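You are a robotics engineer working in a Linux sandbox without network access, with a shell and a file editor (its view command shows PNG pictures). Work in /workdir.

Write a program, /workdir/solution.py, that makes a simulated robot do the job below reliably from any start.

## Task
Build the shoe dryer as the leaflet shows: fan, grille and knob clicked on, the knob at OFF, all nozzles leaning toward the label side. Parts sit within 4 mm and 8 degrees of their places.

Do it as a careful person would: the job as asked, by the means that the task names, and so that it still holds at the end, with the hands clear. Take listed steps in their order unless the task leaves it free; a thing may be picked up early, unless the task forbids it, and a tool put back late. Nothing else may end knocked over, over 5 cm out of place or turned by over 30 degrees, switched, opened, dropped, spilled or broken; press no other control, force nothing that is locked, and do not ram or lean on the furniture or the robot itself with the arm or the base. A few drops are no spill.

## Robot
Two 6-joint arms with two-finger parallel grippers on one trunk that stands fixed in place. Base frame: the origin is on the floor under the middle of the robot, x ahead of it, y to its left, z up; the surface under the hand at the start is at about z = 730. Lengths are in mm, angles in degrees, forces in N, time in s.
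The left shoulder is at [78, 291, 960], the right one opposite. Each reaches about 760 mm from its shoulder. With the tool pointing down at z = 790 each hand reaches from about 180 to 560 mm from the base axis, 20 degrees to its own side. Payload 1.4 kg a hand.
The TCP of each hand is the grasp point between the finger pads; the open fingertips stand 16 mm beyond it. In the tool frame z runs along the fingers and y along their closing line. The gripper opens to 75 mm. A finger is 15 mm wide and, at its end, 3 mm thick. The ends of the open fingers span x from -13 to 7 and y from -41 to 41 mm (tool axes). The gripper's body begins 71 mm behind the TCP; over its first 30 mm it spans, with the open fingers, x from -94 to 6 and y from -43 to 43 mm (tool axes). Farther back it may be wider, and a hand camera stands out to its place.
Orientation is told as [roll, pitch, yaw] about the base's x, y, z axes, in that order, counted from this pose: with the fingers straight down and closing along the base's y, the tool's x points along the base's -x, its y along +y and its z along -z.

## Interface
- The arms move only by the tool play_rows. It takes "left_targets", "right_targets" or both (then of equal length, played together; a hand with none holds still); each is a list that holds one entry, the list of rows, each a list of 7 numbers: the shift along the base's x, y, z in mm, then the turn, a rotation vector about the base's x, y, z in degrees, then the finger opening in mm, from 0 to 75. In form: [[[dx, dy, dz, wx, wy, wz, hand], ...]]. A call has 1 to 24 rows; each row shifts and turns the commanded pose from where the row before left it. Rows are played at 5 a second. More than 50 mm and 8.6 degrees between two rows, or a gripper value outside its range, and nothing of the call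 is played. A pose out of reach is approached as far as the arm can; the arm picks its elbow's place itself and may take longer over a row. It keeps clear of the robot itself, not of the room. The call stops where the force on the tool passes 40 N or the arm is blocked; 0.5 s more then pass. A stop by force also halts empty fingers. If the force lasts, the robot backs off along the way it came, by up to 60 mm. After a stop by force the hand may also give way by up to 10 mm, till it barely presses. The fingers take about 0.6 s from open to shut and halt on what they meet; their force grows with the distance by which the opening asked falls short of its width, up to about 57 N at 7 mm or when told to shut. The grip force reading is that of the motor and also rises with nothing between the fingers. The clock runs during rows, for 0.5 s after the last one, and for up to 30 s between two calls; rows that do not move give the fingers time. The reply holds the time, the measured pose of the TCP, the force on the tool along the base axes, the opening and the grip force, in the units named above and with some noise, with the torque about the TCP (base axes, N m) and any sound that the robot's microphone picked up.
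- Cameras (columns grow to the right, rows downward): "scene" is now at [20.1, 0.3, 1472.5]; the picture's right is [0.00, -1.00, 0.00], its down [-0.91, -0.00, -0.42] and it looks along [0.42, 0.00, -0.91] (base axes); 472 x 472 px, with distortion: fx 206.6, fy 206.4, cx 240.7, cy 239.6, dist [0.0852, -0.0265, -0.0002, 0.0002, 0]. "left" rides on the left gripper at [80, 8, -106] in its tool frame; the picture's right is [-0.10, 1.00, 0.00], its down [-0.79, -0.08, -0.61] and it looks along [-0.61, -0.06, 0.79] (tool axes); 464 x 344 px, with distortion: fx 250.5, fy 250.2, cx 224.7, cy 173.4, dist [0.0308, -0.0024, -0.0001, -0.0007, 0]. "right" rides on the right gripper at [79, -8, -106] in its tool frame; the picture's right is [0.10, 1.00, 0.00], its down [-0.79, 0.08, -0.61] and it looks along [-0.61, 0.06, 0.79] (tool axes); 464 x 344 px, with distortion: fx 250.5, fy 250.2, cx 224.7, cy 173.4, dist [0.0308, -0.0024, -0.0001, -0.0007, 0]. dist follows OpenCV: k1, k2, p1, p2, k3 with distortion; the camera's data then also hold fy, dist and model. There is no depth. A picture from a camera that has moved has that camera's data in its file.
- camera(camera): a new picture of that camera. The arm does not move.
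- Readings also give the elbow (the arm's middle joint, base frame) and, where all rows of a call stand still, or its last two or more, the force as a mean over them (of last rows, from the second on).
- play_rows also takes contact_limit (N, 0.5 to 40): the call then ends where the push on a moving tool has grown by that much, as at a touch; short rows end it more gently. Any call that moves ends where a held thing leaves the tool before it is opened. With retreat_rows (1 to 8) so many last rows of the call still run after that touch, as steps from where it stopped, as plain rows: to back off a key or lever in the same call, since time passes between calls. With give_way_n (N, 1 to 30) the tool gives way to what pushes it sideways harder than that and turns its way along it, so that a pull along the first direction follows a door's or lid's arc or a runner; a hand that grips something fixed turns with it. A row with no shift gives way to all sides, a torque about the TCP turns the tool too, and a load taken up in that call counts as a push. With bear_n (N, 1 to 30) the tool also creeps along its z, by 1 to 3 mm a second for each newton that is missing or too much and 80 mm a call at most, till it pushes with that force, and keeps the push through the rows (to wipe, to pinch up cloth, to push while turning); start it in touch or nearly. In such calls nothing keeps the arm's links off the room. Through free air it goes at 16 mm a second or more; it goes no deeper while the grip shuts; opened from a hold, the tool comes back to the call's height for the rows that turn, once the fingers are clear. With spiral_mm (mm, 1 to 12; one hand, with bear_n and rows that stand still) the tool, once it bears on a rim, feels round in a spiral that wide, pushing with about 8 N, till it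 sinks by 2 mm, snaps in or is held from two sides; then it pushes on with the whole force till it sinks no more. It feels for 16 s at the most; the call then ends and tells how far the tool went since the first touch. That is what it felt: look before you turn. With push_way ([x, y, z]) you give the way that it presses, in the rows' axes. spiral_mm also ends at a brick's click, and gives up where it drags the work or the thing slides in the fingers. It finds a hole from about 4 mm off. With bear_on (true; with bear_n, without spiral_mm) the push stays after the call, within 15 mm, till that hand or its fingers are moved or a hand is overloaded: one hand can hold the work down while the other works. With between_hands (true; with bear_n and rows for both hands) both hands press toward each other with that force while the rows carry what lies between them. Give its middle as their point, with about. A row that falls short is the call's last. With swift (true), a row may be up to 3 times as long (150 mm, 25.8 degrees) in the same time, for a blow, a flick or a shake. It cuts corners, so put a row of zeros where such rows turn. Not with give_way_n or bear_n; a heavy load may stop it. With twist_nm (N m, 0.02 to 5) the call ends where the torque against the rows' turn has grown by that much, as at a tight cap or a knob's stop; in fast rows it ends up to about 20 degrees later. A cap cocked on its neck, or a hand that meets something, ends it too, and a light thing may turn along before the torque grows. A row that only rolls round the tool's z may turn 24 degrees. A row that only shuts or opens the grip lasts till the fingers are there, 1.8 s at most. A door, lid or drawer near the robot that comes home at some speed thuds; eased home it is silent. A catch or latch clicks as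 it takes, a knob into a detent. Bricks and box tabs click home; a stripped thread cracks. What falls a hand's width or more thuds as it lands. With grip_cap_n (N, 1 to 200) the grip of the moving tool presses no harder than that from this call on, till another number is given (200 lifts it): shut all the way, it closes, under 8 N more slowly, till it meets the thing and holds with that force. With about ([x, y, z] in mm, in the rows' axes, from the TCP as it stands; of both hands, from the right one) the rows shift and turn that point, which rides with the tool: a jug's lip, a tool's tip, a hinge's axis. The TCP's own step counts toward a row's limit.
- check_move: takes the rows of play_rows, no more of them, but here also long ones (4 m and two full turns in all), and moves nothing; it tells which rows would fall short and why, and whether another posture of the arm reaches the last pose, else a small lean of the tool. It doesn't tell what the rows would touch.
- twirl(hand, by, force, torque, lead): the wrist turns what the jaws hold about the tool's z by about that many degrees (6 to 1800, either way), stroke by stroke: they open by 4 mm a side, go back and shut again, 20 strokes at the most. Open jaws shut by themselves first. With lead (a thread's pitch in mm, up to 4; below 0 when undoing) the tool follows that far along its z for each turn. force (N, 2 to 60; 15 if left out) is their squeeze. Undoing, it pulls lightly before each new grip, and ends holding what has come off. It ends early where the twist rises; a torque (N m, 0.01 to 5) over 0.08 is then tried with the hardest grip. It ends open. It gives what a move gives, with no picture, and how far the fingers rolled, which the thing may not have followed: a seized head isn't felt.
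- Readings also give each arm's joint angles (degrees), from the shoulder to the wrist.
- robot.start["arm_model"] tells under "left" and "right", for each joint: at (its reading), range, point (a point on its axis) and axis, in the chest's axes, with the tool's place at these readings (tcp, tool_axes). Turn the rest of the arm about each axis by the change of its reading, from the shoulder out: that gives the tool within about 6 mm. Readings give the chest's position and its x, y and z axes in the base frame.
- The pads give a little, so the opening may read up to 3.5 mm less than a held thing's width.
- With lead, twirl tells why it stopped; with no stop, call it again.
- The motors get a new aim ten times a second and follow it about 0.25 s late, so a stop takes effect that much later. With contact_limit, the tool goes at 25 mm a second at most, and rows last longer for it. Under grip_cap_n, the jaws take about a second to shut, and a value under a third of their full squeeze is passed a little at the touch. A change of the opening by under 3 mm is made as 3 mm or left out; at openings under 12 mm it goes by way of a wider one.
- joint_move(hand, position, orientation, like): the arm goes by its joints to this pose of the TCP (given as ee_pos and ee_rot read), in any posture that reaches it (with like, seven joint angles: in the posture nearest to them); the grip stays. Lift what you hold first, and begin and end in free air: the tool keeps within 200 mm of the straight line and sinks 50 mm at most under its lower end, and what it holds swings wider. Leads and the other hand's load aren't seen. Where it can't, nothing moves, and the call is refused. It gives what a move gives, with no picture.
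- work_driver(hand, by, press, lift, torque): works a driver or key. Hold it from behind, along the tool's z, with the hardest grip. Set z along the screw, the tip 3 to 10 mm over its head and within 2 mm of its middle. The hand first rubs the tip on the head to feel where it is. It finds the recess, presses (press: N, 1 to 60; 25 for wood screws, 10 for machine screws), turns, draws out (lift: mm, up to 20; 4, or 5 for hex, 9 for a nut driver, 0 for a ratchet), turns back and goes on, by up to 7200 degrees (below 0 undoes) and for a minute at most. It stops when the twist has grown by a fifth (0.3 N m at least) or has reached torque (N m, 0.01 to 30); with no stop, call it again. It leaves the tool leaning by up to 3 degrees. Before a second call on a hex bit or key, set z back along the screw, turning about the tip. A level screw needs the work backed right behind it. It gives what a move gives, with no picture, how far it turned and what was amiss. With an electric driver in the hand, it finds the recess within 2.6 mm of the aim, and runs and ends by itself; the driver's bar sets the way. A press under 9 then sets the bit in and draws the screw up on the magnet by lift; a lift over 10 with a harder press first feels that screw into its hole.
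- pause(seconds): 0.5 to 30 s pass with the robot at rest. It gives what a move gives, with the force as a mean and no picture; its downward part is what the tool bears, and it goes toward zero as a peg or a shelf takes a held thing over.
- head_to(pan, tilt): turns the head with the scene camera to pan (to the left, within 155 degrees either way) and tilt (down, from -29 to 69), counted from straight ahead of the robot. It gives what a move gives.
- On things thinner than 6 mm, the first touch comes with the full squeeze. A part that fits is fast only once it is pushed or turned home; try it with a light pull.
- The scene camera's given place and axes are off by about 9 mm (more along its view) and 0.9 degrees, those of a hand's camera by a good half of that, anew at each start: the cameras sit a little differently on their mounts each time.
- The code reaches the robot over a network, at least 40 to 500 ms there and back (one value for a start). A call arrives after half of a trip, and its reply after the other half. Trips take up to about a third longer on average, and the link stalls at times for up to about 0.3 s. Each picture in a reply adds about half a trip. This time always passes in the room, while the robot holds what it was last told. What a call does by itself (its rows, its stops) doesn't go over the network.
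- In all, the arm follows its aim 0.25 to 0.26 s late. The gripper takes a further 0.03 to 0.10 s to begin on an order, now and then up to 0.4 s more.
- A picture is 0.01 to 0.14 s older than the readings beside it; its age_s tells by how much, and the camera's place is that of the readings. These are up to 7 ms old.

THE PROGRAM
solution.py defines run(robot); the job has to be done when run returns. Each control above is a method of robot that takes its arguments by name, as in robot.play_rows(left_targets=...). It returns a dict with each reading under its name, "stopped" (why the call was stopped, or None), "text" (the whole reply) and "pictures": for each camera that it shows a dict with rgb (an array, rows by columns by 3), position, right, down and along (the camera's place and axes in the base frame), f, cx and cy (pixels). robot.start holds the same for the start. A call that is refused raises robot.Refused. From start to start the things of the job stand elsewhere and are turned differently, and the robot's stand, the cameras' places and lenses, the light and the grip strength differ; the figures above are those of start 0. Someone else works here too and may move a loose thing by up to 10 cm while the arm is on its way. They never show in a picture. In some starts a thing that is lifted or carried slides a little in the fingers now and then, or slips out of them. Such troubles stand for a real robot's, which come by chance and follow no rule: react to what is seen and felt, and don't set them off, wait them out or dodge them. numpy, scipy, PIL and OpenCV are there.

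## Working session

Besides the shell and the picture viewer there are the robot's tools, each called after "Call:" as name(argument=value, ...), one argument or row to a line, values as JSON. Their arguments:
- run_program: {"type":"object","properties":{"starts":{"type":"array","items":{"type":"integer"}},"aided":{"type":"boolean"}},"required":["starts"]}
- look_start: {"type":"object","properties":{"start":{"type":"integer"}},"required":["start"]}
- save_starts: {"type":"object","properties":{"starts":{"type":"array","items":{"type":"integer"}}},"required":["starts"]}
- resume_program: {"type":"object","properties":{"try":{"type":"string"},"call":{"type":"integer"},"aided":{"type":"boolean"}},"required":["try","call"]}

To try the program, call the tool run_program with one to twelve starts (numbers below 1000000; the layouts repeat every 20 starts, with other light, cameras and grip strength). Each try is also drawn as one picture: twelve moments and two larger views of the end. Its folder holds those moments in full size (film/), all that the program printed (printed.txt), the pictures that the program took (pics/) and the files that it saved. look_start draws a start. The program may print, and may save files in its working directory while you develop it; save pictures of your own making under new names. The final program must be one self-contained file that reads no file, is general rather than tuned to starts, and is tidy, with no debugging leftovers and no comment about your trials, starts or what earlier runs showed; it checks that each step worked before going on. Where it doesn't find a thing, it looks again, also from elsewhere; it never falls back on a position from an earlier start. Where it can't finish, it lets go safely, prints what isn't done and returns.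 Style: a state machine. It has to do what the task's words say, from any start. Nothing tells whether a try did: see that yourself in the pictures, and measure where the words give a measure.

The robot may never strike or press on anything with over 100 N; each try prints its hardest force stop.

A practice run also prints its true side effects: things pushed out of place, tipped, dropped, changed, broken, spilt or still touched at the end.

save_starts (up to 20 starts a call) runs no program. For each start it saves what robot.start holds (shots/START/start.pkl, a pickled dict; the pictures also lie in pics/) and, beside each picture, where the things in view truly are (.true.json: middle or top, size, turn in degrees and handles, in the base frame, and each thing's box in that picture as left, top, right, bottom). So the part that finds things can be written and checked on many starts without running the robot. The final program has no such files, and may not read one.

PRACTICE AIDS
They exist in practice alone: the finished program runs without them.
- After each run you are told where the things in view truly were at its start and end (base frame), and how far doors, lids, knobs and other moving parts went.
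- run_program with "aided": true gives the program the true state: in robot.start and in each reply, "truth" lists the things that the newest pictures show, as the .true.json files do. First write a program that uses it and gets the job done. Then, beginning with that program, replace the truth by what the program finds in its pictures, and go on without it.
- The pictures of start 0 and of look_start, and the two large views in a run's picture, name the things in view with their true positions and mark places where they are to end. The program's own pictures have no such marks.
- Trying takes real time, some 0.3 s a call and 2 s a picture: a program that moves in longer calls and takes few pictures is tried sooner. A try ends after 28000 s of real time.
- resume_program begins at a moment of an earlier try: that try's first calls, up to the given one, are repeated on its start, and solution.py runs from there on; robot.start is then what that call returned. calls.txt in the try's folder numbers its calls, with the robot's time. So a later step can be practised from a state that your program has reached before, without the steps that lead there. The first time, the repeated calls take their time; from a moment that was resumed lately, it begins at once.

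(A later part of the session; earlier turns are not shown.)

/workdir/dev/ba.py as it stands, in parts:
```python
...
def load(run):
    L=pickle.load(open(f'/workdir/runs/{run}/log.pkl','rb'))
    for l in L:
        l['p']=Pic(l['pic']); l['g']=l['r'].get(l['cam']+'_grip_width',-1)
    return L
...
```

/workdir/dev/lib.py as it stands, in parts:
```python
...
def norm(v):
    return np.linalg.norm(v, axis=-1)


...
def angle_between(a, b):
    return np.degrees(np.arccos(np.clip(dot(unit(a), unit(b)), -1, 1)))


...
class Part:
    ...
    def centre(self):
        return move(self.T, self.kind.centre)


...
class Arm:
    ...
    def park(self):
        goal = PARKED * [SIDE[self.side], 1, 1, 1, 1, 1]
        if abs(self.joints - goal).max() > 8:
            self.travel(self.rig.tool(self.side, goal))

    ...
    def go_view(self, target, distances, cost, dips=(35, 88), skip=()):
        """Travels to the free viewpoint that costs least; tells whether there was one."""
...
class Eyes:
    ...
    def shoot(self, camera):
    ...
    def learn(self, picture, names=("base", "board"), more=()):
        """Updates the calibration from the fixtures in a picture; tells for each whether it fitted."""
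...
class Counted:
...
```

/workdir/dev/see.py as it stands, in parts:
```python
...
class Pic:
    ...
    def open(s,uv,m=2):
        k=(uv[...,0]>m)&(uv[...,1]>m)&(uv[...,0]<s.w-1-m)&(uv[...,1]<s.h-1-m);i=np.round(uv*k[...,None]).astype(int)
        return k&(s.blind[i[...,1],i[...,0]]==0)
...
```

```bash
cd /workdir; cat > solution.py <<'E'
import sys,pickle,time,re
sys.path.insert(0,'/workdir/dev')
from t22 import *
def run(robot):
    robot=Counted(robot);ROBOT.append(robot)
    rng,rig,world,arms,eyes,seats=pickle.load(open('/workdir/runs/023_start31/state63.pkl','rb'));out=[]
    for k,part in enumerate(world.parts):
        if part.kind in (SHORT_TUBE,LONG_TUBE) and part.centre[1]<0 and part.centre[0]>590: continue
        side='left' if part.centre[1]>-100 else 'right';arm=arms[side];arms[OTHER[side]].park();seen=[];P=[]
        for i in range(9 if 'nozzle' in part.kind.name else 6):
            cost=lambda q,e: norm(e-part.centre)/4-np.min([angle_between(e-part.centre,s-part.centre) for s in seen]+[np.full(len(e),60)],0)
            if not arm.go_view(part.centre,(150,230),cost,(12,85),skip=[part]): break
            p=eyes.shoot(side);eyes.learn(p);seen.append(p.T[:3,3]);P.append(p)
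            p.image=p.tones=p.bright=None
        out.append((part.kind.name,part.T,P));print(part.kind.name,len(P),[round(norm(s-part.centre)) for s in seen])
    pickle.dump((rig,eyes.white,out),open('close.pkl','wb'))
E
```

```text
(no output)
```

Call:
resume_program(
  try="023_start31",
  call=63,
)

```text
start 31: the program ran to its end; ended at 566 s after 250 calls; force stops 0; side effects: none; picture: runs/030_start31/film.png
truly, at the start (base frame, mm): white dryer base middle [485.0, -80.0, 775.0], turned -90.0 degrees; blue air filter middle [290.0, -41.0, 747.0], turned 175.0 degrees; short air tube middle [511.0, 158.0, 777.0], turned 15.0 degrees; small orange nozzle middle [444.0, 215.0, 771.0], turned -12.0 degrees; short air tube middle [606.0, -441.0, 767.0], turned 87.0 degrees; small orange nozzle middle [465.0, -299.0, 751.0], turned 66.0 degrees; long air tube middle [588.0, 167.0, 805.0], turned -92.0 degrees; large orange nozzle middle [409.0, 340.0, 770.0], turned 29.0 degrees; long air tube middle [487.0, -489.0, 805.0], turned -13.0 degrees; large orange nozzle middle [482.0, -375.0, 754.0], turned 98.0 degrees; black fan rotor middle [273.0, 87.0, 754.0], turned -137.0 degrees; grey fan grille middle [330.0, -132.0, 749.0], turned -90.0 degrees; black timer knob middle [330.0, -207.0, 748.0], turned -140.0 degrees; brown work board middle [430.0, -80.0, 744.0], turned -90.0 degrees
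truly, at the end (base frame, mm): white dryer base middle [485.0, -80.0, 775.0], turned -90.0 degrees; blue air filter middle [290.0, -41.0, 747.0], turned 175.0 degrees; short air tube middle [511.0, 158.0, 777.0], turned 15.0 degrees; small orange nozzle middle [444.0, 215.0, 771.0], turned -12.0 degrees; small orange nozzle middle [465.0, -299.0, 751.0], turned 66.0 degrees; long air tube middle [588.0, 167.0, 805.0], turned -92.0 degrees; large orange nozzle middle [409.0, 340.0, 770.0], turned 29.0 degrees; large orange nozzle middle [482.0, -375.0, 754.0], turned 98.0 degrees; black fan rotor middle [273.0, 87.0, 754.0], turned -137.0 degrees; grey fan grille middle [337.0, -84.0, 749.0], turned -92.0 degrees; black timer knob middle [330.0, -207.0, 748.0], turned -140.0 degrees; brown work board middle [430.0, -80.0, 744.0], turned -90.0 degrees
filter 6 [150, 150, 179, 155, 158, 154]
short tube 6 [162, 169, 175, 176, 177, 172]
small nozzle 9 [150, 152, 155, 159, 191, 155, 157, 153, 154]
small nozzle 9 [150, 155, 160, 199, 175, 161, 155, 170, 175]
long tube 6 [171, 172, 203, 207, 178, 207]
large nozzle 9 [152, 154, 150, 160, 167, 170, 167, 168, 179]
long tube 6 [153, 188, 182, 203, 221, 229]
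large nozzle 9 [156, 172, 193, 221, 173, 179, 159, 174, 173]
fan 6 [149, 151, 152, 162, 174, 171]
grille 6 [162, 167, 177, 173, 181, 174]
knob 6 [153, 151, 165, 160, 175, 182]
```

```bash
cd /workdir; wc -l src/*.py; ls dev runs | head -120
```

```text
  178 src/a_geometry.py
  129 src/b_mesh.py
  123 src/c_fixtures.py
  239 src/d_vision.py
  205 src/e_rig.py
  164 src/f_parts.py
  112 src/g_world.py
  185 src/h_arm.py
   99 src/i_eyes.py
  136 src/j_plan.py
   58 src/z_dev.py
 1628 total
dev:
__pycache__
ba.py
base2.pkl
cal2.py
dbg.py
ed.py
ex.py
finger.pkl
free.pkl
kin.py
layout.txt
lib.py
mont.py
n.txt
noz.pkl
offs.txt
resume.txt
see.py
sh.py
sol_exp1.py
sol_exp2.py
sol_exp3.py
sol_exp4.py
sol_exp5.py
sol_survey.py
t1.py
t10.py
t11.py
t12.py
t13.py
t14.py
t15.py
t16.py
t17.py
t18.py
t19.py
t2.py
t20.py
t21.py
t22.py
t23.py
t24.py
t25.py
t26.py
t27.py
t28.py
t29.py
t3.py
t4.py
t5.py
t6.py
t7.py
t8.py
t9.py

runs:
002_start1
003_start7
004_start15
005_start15
006_start2
007_start2
008_start2
009_start10
010_start10
011_start0
012_start16
012_start19
012_start3
012_start8
013_start8
014_start1
015_start5
016_start5
017_start10
018_start12
018_start15
018_start3
019_start10
020_start11
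021_start11
022_start31
023_start31
024_start31
025_start31
026_start31
027_start31
028_start31
029_start31
030_start31
```

```bash
cd /workdir; cat src/a_geometry.py src/b_mesh.py src/f_parts.py
```

```text
"""Builds the shoe dryer in the order of its leaflet.

Both arms are first calibrated against their own fingers, the dryer base and the work board. Parts
are found by fitting their shapes to the pictures, regripped on the table where no single grip can
bring them home, lined up by sight and pressed in by feel. Lengths are in mm, angles in degrees.
"""
import collections
import contextlib
import copy
import enum
import functools
import itertools

import cv2
import numpy as np
from scipy import ndimage
from scipy.interpolate import CubicSpline
from scipy.spatial import ConvexHull, Delaunay
from scipy.spatial.transform import Rotation

# ---------------------------------------------------------------- rigid geometry

UP = np.array([0.0, 0.0, 1.0])


def rotm(vector):
    return Rotation.from_rotvec(np.radians(vector)).as_matrix()


def rotvec(matrix):
    return np.degrees(Rotation.from_matrix(matrix).as_rotvec())


def axis_turn(axis, angle):
    """Rotation matrices about a coordinate axis, for one angle or an array of them."""
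    angle = np.radians(angle)
    i, j = (axis + 1) % 3, (axis + 2) % 3
    R = np.zeros(np.shape(angle) + (3, 3))
    R[..., axis, axis] = 1
    R[..., i, i] = R[..., j, j] = np.cos(angle)
    R[..., j, i] = np.sin(angle)
    R[..., i, j] = -R[..., j, i]
    return R


rx, ry, rz = (functools.partial(axis_turn, axis) for axis in range(3))


def pose(R=np.eye(3), p=(0.0, 0.0, 0.0)):
    T = np.zeros(np.broadcast_shapes(np.shape(R)[:-2], np.shape(p)[:-1]) + (4, 4))
    T[..., :3, :3], T[..., :3, 3], T[..., 3, 3] = R, p, 1
    return T


def inv(T):
    R = np.swapaxes(T[..., :3, :3], -1, -2)
    return pose(R, -(R @ T[..., :3, 3:])[..., 0])


def move(T, points):
    """Applies one pose to any array of points, or a stack of poses to a list of points."""
    if T.ndim == 2:
        return np.asarray(points) @ T[:3, :3].T + T[:3, 3]
    return np.asarray(points) @ np.swapaxes(T[..., :3, :3], -1, -2) + T[..., None, :3, 3]


def shifted(T, by):
    return pose(T[..., :3, :3], T[..., :3, 3] + by)


def twist(x):
    x = np.asarray(x, float)
    return pose(rotm(x[..., 3:]), x[..., :3])


def untwist(T):
    return np.concatenate([T[..., :3, 3], rotvec(T[..., :3, :3])], -1)


def step_between(A, B):
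    """Shift and turn, in the outer axes, that take pose A to pose B."""
    turn = rotvec(B[..., :3, :3] @ np.swapaxes(A[..., :3, :3], -1, -2))
    return np.concatenate([B[..., :3, 3] - A[..., :3, 3], turn], -1)


def stepped(T, step):
    step = np.asarray(step, float)
    return pose(rotm(step[..., 3:]) @ T[..., :3, :3], T[..., :3, 3] + step[..., :3])


def norm(v):
    return np.linalg.norm(v, axis=-1)


def unit(v):
    return v / (norm(v)[..., None] + 1e-12)


def dot(a, b):
    return np.einsum("...i,...i->...", a, b)


def angle_between(a, b):
    return np.degrees(np.arccos(np.clip(dot(unit(a), unit(b)), -1, 1)))


def turn_onto(a, b):
    """The shortest rotation that takes direction a to direction b."""
    return rotm(unit(np.cross(a + np.array([1e-6, 2e-6, 0]), b)) * angle_between(a, b))


def heading(v):
    return np.degrees(np.arctan2(v[..., 1], v[..., 0]))


# ---------------------------------------------------------------- arm kinematics
# Joints: heading, shoulder, elbow, wrist pitch, wrist swing, tool roll.

SIDE = {"left": 1.0, "right": -1.0}
OTHER = {"left": "right", "right": "left"}
TOOL_DOWN = np.diag([-1.0, 1.0, -1.0])
UPPER_ARM = np.array([0.0, 0.0, 264.0])
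FOREARM = np.array([245.0, 0.0, 60.0])
WRIST = np.array([0.0, 0.0, -74.0])
TOOL = np.array([44.0, 0.0, 166.3])
JOINT_LOW = np.array([-110.0, -60.0, 38.0, -88.0, -88.0, -118.0])
JOINT_HIGH = np.array([110.0, 118.0, 170.0, 88.0, 88.0, 118.0])


def arm_root(side):
    return np.array([60.0, 300.0 * SIDE[side], 960.0])


def arm_chain(side, q):
    """The tool's pose, the joints' places from shoulder to wrist, and the wrist swing's axis."""
    q = np.moveaxis(np.asarray(q, float), -1, 0)
    plane = rz(q[0])
    shoulder = arm_root(side) + 20 * plane[..., 0]
    elbow = shoulder + plane @ ry(q[1]) @ UPPER_ARM
    pitch = elbow + plane @ ry(q[1] + q[2] - 90) @ FOREARM
    link = plane @ ry(q[1] + q[2] + q[3] - 180)
    swing = pitch + link @ WRIST
    R = link @ rx(q[4]) @ rz(q[5]) @ TOOL_DOWN
    return pose(R, swing + R @ TOOL), (shoulder, elbow, pitch, swing), link[..., 0]


def forward(side, q):
    return arm_chain(side, q)[0]


def inverse(side, T):
    """Joint angles for tool poses; a pose out of reach gives a straight elbow."""
    R = T[..., :3, :3]
    swing = T[..., :3, 3] - R @ TOOL - arm_root(side)
    plane = heading(swing)
    local = rz(-plane) @ R @ TOOL_DOWN
    pitch = np.degrees(np.arctan2(local[..., 0, 2], local[..., 2, 2]))
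    drop = ry(pitch) @ WRIST
    out = np.hypot(swing[..., 0], swing[..., 1]) - 20 - drop[..., 0]
    up = swing[..., 2] - drop[..., 2]
    a, b = UPPER_ARM[2], norm(FOREARM)
    bend = np.arccos(np.clip((out ** 2 + up ** 2 - a * a - b * b) / (2 * a * b), -1, 1))
    shoulder = np.degrees(np.arctan2(out, up) - np.arctan2(b * np.sin(bend), a + b * np.cos(bend)))
    elbow = np.degrees(bend + np.arctan2(FOREARM[2], FOREARM[0]))
    side_tilt = np.degrees(np.arcsin(np.clip(-local[..., 1, 2], -1, 1)))
    roll = np.degrees(np.arctan2(local[..., 1, 0], local[..., 1, 1]))
    wrist = (pitch - shoulder - elbow) % 360 - 180
    return np.stack([plane, shoulder, elbow, wrist, side_tilt, roll], -1)


def joint_room(q):
    """Degrees left to the nearest joint limit."""
    return np.minimum(q - JOINT_LOW, JOINT_HIGH - q).min(-1)


def read_pose(reply, side):
    roll, pitch, yaw = reply[side + "_ee_rot"]
    return pose(rz(yaw) @ ry(pitch) @ rx(roll) @ TOOL_DOWN, reply[side + "_ee_pos"])
# ---------------------------------------------------------------- meshes


def oval(a, b, z, x=0.0, y=0.0, count=36):
    t = np.arange(count) * 2 * np.pi / count
    return np.c_[x + a * np.cos(t), y + b * np.sin(t), np.full(count, float(z))]


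def rounded(a, b, radius, z, x=0.0, y=0.0, count=7):
    t = np.linspace(0, np.pi / 2, count)
    corners = [np.c_[sx * (a - radius) + radius * np.cos(t + k * np.pi / 2),
                     sy * (b - radius) + radius * np.sin(t + k * np.pi / 2)]
               for k, (sx, sy) in enumerate([(1, 1), (-1, 1), (-1, -1), (1, -1)])]
    return np.c_[np.vstack(corners) + [x, y], np.full(4 * count, float(z))]


def box(xs, ys, zs):
    return np.array(list(itertools.product(xs, ys, zs)), float)


def loft(rings):
    """Triangles between successive rings; they face outward where the rings rise."""
    A, B = np.array(rings[:-1]), np.array(rings[1:])
    A1, B1 = np.roll(A, -1, 1), np.roll(B, -1, 1)
    return np.concatenate([np.stack([A, A1, B1], 2), np.stack([A, B1, B], 2)]).reshape(-1, 3, 3)


def solid(rings):
    first, last = (np.broadcast_to(ring.mean(0), ring.shape) for ring in (rings[0], rings[-1]))
    return loft([first, *rings, last])


def turned(profile):
    return loft([oval(radius, radius, z) for radius, z in profile])


def plate(outer, holes):
    """A level face between a convex outline and convex holes."""
    points = np.vstack([outer, *holes])
    owner = np.concatenate([np.full(len(ring), i) for i, ring in enumerate([outer, *holes])])
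    faces = Delaunay(points[:, :2]).simplices
    low, high = owner[faces].min(1), owner[faces].max(1)
    return points[faces[(low == 0) | (low != high)]]


class Mesh:
    """A triangle surface of one colour, which can tell its visible edges."""

    def __init__(self, colour, *patches):
        self.colour = colour
        tris = np.concatenate(patches)
        normals = np.cross(tris[:, 1] - tris[:, 0], tris[:, 2] - tris[:, 0])
        self.keep = norm(normals) > 1e-7
        self.tris, self.normals = tris[self.keep], unit(normals[self.keep])
        corners = self.tris.reshape(-1, 3)
        _, self.first, faces = np.unique(np.round(corners, 4) + 0.0, axis=0, return_index=True, return_inverse=True)
        self.verts = corners[self.first]
        faces = faces.reshape(-1, 3)
        edges = np.sort(np.stack([faces, np.roll(faces, -1, 1)], 2).reshape(-1, 2), 1)
        order = np.lexsort(edges.T)
        shared = np.flatnonzero((edges[order][1:] == edges[order][:-1]).all(1))
        self.edges = edges[order][shared]
        self.sides = np.c_[order[shared], order[shared + 1]] // 3
        self.sharp = dot(*self.normals[self.sides.T]) < 0.5
        self.centre = (self.verts.min(0) + self.verts.max(0)) / 2
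        self.radius = norm(self.verts - self.centre).max()

    def hides(self, eye, points, slack=2.0):
        """Which points lie behind the surface as seen from the eye."""
        rays, to_centre = points - eye, self.centre - eye
        length = norm(rays)
        near = np.flatnonzero(norm(np.cross(rays, to_centre)) < self.radius * length)
        hidden = np.zeros(len(points), bool)
        if len(near):
            tris = self.tris[dot(self.normals, eye - self.tris[:, 0]) > 1e-3] - eye
            dual = np.cross(np.roll(tris, -1, 1), np.roll(tris, -2, 1))
            dual = (dual / dot(dual[:, 0], tris[:, 0])[:, None, None]).astype(np.float32)
            a, b, c = (rays[near].astype(np.float32) @ dual[:, k].T for k in range(3))
            limit = (length / (length - slack))[near, None]
            hidden[near] = ((np.minimum(np.minimum(a, b), c) >= 0) & (a + b + c > limit)).any(1)
        return hidden

    def outline(self, eye, step):
        """Points on the visible edges, step radians apart; their normals; which are silhouette."""
        front = (dot(self.normals, eye - self.tris[:, 0]) > 0)[self.sides]
        rim = front[:, 0] != front[:, 1]
        chosen = np.flatnonzero(rim | (self.sharp & front.all(1)))
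        A, B = self.verts[self.edges[chosen].T]
        across = np.cross(unit(A - eye), unit(B - eye))
        ends = np.cumsum(norm(across))
        marks = np.arange(step / 2, ends[-1], step)
        i = np.searchsorted(ends, marks)
        share = ((ends[i] - marks) / norm(across)[i])[:, None]
        points, normals = A[i] * share + B[i] * (1 - share), unit(across[i])
        normals *= np.sign(dot(normals, self.normals[self.sides[chosen[i]]].sum(1)))[:, None]
        seen = ~self.hides(eye, points + 0.25 * normals)
        self.last = self.edges[chosen[i]][seen], share[seen]  # DEV
        return points[seen], normals[seen], rim[chosen[i]][seen]


class Hull:
    """A convex solid for clearance tests."""

    def __init__(self, points):
        hull = ConvexHull(points)
        self.verts = hull.points[hull.vertices]
        ways = unit(box(*[(-1, 0, 1)] * 3)[np.arange(27) != 13])
        for normal in hull.equations[:, :3]:
            if (ways @ normal).max() < 0.985:
                ways = np.vstack([ways, normal])
        self.ways = ways.T.astype(np.float32)
        self.extents = (self.verts @ self.ways).max(0).astype(np.float32)

    def distance(self, points):
        return (points.astype(np.float32) @ self.ways - self.extents).max(-1)


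def beads(start, end, radius, step):
    """A row of spheres, each as x, y, z and radius."""
    start, end = np.array(start, float), np.array(end, float)
    centres = np.linspace(start, end, int(np.ceil(norm(end - start) / step)) + 1)
    return np.c_[centres, np.full(len(centres), float(radius))]


def bead_sheet(first, last, radius, step):
    """Spheres over the strip between two segments."""
    sides = np.array([first, last], float)
    count = int(np.ceil(norm(sides[1] - sides[0]).max() / step)) + 1
    return np.vstack([beads(a, b, radius, step) for a, b in np.linspace(sides[0], sides[1], count)])
# ---------------------------------------------------------------- the parts
# A part's frame lies in the middle of its underside, with z up as when it is fitted.

PICK_GAP = 18.0
RELEASE_GAP = 6.0
SPINS = pose(rz(np.arange(0, 360, 15)))


def grip_family(centre, pad, width, headings, leans, cost=0.0):
    """Grips, each as tool pose, width and cost, that put a point between the pads on a centre.

    At heading 0 the fingers close along the part's y; the lean turns the tool about that line.
    """
    return [(pose(rz(turn) @ ry(-lean) @ TOOL_DOWN, centre) @ pose(p=-np.array(pad)), width, cost + (lean / 60) ** 2)
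            for turn in headings for lean in leans]


def thinned(points, gap):
    """Indices of a subset of the points that leaves none farther than gap from it."""
    chosen, apart = [0], norm(points - points[0])
    while apart.max() > gap:
        chosen.append(apart.argmax())
        apart = np.minimum(apart, norm(points - points[chosen[-1]]))
    return np.array(chosen)


class Kind:
    """A sort of part: its looks, its solid shape, the poses that look alike, and how to grip it."""

    def __init__(self, name, mesh, stacks, twins, grips, squeeze=200, marked=False):
        self.name, self.colour, self.meshes, self.twins, self.squeeze = name, mesh.colour, [mesh], twins, squeeze
        self.hulls = [Hull(np.vstack(rings)) for rings in stacks]
        self.verts = np.vstack([hull.verts for hull in self.hulls])
        self.centre, self.radius = mesh.centre, mesh.radius
        cells = box(*(np.arange(low + 1, high, 2) for low, high in zip(self.verts.min(0), self.verts.max(0))))
        depth = self.distance(cells)
        self.volume, self.mass_centre = 8.0 * (depth < 0).sum(), cells[depth < 0].mean(0)
        skin = cells[(depth < -1) & (depth > -3)]
        self.skin = skin[thinned(skin, self.radius / 6)]
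        self.rests = self._rests()
        tools, widths, costs = map(np.array, zip(*grips))
        free = self._clear_of_gripper(tools, widths + PICK_GAP, 1.5) & self._clear_of_gripper(tools, widths, -2.5)
        self.grips, self.widths, self.grip_costs = tools[free], widths[free], costs[free]
        if marked:
            self.grips = (twins[:, None] @ self.grips).reshape(-1, 4, 4)
            self.widths, self.grip_costs = np.tile([self.widths, self.grip_costs], len(twins))
            self.twins = twins[:1]

    def distance(self, points):
        return np.min([hull.distance(points) for hull in self.hulls], 0)

    def _clear_of_gripper(self, tools, openings, gap):
        spheres = gripper_spheres(openings)
        return np.array([(self.distance(move(T, s[:, :3])) - s[:, 3]).min() > gap for T, s in zip(tools, spheres)])

    def _rests(self):
        """Poses in which the part stays put on level ground at z = 0, with its mass over the origin."""
        faces = ConvexHull(self.verts - self.mass_centre).equations
        downs = [-UP]
        for face in faces[np.argsort(-faces[:, 3])]:
            lowest = (faces[faces[:, :3] @ face[:3] > 0.94, 3] < face[3] + 0.01).all()
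            if lowest and (self.twins[:, :3, :3] @ face[:3] @ np.transpose(downs)).max() < 0.85:
                downs.append(face[:3])
        turns = np.array([turn_onto(down, -UP) for down in downs])
        rests = pose(turns, -turns @ self.mass_centre)
        return shifted(rests, -move(rests, self.verts)[..., 2].min(1)[:, None] * UP)

    def nearest_twin(self, T, like):
        """Of the poses that look like T, the one turned most like another."""
        twins = T @ self.twins
        return twins[np.einsum("nij,ij->n", twins[:, :3, :3], like[:3, :3]).argmax()]


def with_flips(twins, height):
    return np.concatenate([twins, twins @ pose(rx(180), height * UP)])


def drum(radius, low, high):
    return [oval(radius, radius, z, count=24) for z in (low, high)]


def drum_mesh(colour, radius, height):
    return Mesh(colour, turned([(0, 0), (radius, 0), (radius, height - 0.9), (radius - 0.9, height), (0, height)]))


def tube_kind(name, a, b, height):
    rings = [oval(a - wall, b - wall, z) for wall, z in ((2.3, 0), (0, 0), (0, height), (2.3, height), (2.3, 0))]
    grips = [grip for z in np.arange(height - 16, 38, -17) for turn, width, cost in ((0, 2 * b, 0), (90, 2 * a, 0.2))
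             for grip in grip_family((0, 0, z), (-1, 0, 8), width, [turn], range(-90, 91, 10), cost)]
    return Kind(name, Mesh("dark", loft(rings)), [rings[1:3]], with_flips(pose(rz([0, 180])), height), grips)


def nozzle_kind(name, spigot, sections):
    """Sections, from the shoulder to the mouth, are ovals given as y, z, the two half axes and the tilt."""
    rows = CubicSpline(np.arange(len(sections)), sections)(np.linspace(0, len(sections) - 1, 13))
    rings = [oval(*spigot, z, count=28) for z in (0, rows[0, 1])]
    rings += [oval(a, b, 0, count=28) @ rx(tilt).T + [0, y, z] for y, z, a, b, tilt in rows]
    grips = [grip for (y, z, a, _, _), cost in zip(rows[[2, 4, 5, 6]], (0, 0.2, 1.2, 3))
             for grip in grip_family((0, y, z), (-1, 0, 8), 2 * a, (90, 270), range(-120, 121, 10), cost)]
    y, z, _, b, _ = rows[2]
    grips += grip_family((0, y, z - 2), (0, 0, 9), 2 * b, (0, 180), range(-110, 111, 10), 1.0)
    stacks = [rings[0:2], rings[2:7], rings[6:10], rings[9:]]
    return Kind(name, Mesh("orange", solid(rings)), stacks, np.eye(4)[None], grips)


LEANS = range(-60, 71, 10)
FAN = Kind("fan", Mesh("dark", turned([(0, 0), (18.8, 0), (18.8, 2), (17, 2.1), (17, 13), (5.9, 13), (5.9, 28.7), (0, 28.7)])),
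           [drum(18.8, 0, 14), drum(5.9, 14, 28.7)], SPINS, grip_family((0, 0, 23.5), (0.5, 0, 10.5), 11.8, [0], range(-60, 71, 5)))
FILTER = Kind("filter", drum_mesh("blue", 22.2, 15), [drum(22.2, 0, 15)], with_flips(SPINS, 15),
              grip_family((0, 0, 12.5), (0.5, 0, 11), 44.4, [0], LEANS), squeeze=8)
GRILLE = Kind("grille", drum_mesh("dark", 28.5, 19), [drum(28.5, 0, 19)], SPINS,
              grip_family((0, 0, 12), (0, 0, 9), 57, [0], LEANS))
KNOB = Kind("knob", drum_mesh("dark", 13.3, 17), [drum(13.3, 0, 17)], SPINS,
            grip_family((0, 0, 12), (0.5, 0, 10), 26.6, [0], LEANS), marked=True)
SHORT_TUBE = tube_kind("short tube", 16.7, 13.2, 75)
LONG_TUBE = tube_kind("long tube", 21.7, 16.7, 130)
SMALL_NOZZLE = nozzle_kind("small nozzle", (13.3, 9.8), [
    (0, 12, 16.58, 13.09, 0), (-0.17, 24.59, 17.21, 13.96, 10.23), (-3.06, 34, 16.76, 12.06, 16.97),
    (-11.36, 44.57, 16.09, 9.77, 40.65), (-21.18, 52.46, 14.77, 7.24, 50.76), (-28.42, 57.54, 11.36, 4.56, 57.08),
    (-32.17, 59.55, 7.96, 3.1, 64.49)])
LARGE_NOZZLE = nozzle_kind("large nozzle", (18.3, 13.3), [
    (0, 12.44, 21.79, 15.88, 0), (0.95, 24.92, 22.21, 16.75, 8.46), (-3.98, 39.22, 21.69, 13.29, 17.41),
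    (-16.93, 53.9, 20.92, 11.83, 37.62), (-29.19, 64.76, 19.46, 9.68, 50.44), (-38.97, 71.27, 16.51, 6.18, 57.45),
    (-47.86, 77.43, 10.5, 3.94, 66.06)])


class Seat:
    """Where a part belongs: its pose in the base's frame, and how deep it goes in to get there."""

    def __init__(self, kind, place, height, depth, under=None):
        self.kind, self.T, self.depth, self.under = kind, pose(p=(*place, height)), depth, under
        self.part = None


def leaflet_steps():
    """The seats, grouped into the leaflet's steps."""
    fan = Seat(FAN, WELL, 29.5, WELL_RIM - 29.5)
    pad = Seat(FILTER, WELL, BASE_TOP, 5, fan)
    short, long = ([Seat(kind, place, BASE_TOP - SOCKET_DEPTH, SOCKET_DEPTH) for place in places]
                   for kind, places in ((SHORT_TUBE, SMALL_SOCKETS), (LONG_TUBE, LARGE_SOCKETS)))
    small, large = ([Seat(kind, tube.T[:2, 3], tube.T[2, 3] + tube.kind.verts[:, 2].max() - 12.2, 12.2, tube) for tube in tubes]
                    for kind, tubes in ((SMALL_NOZZLE, short), (LARGE_NOZZLE, long)))
    return [[fan], [pad], [Seat(KNOB, KNOB_SHAFT, BASE_TOP, 10), Seat(GRILLE, WELL, BASE_TOP, 15, pad)], long + short, small, large]


class Part:
    """One part; its pose T is None while it is held or not found."""

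    def __init__(self, kind):
        self.kind, self.T, self.seat = kind, None, None

    @property
    def centre(self):
        return move(self.T, self.kind.centre)


class Hold:
    """A part in a hand, with its pose T in the tool's frame."""

    def __init__(self, side, part, T, width):
        self.side, self.part, self.T, self.width = side, part, T, width

    def spheres(self):
        return np.c_[move(self.T, self.part.kind.skin), np.full(len(self.part.kind.skin), 4.0)]
```

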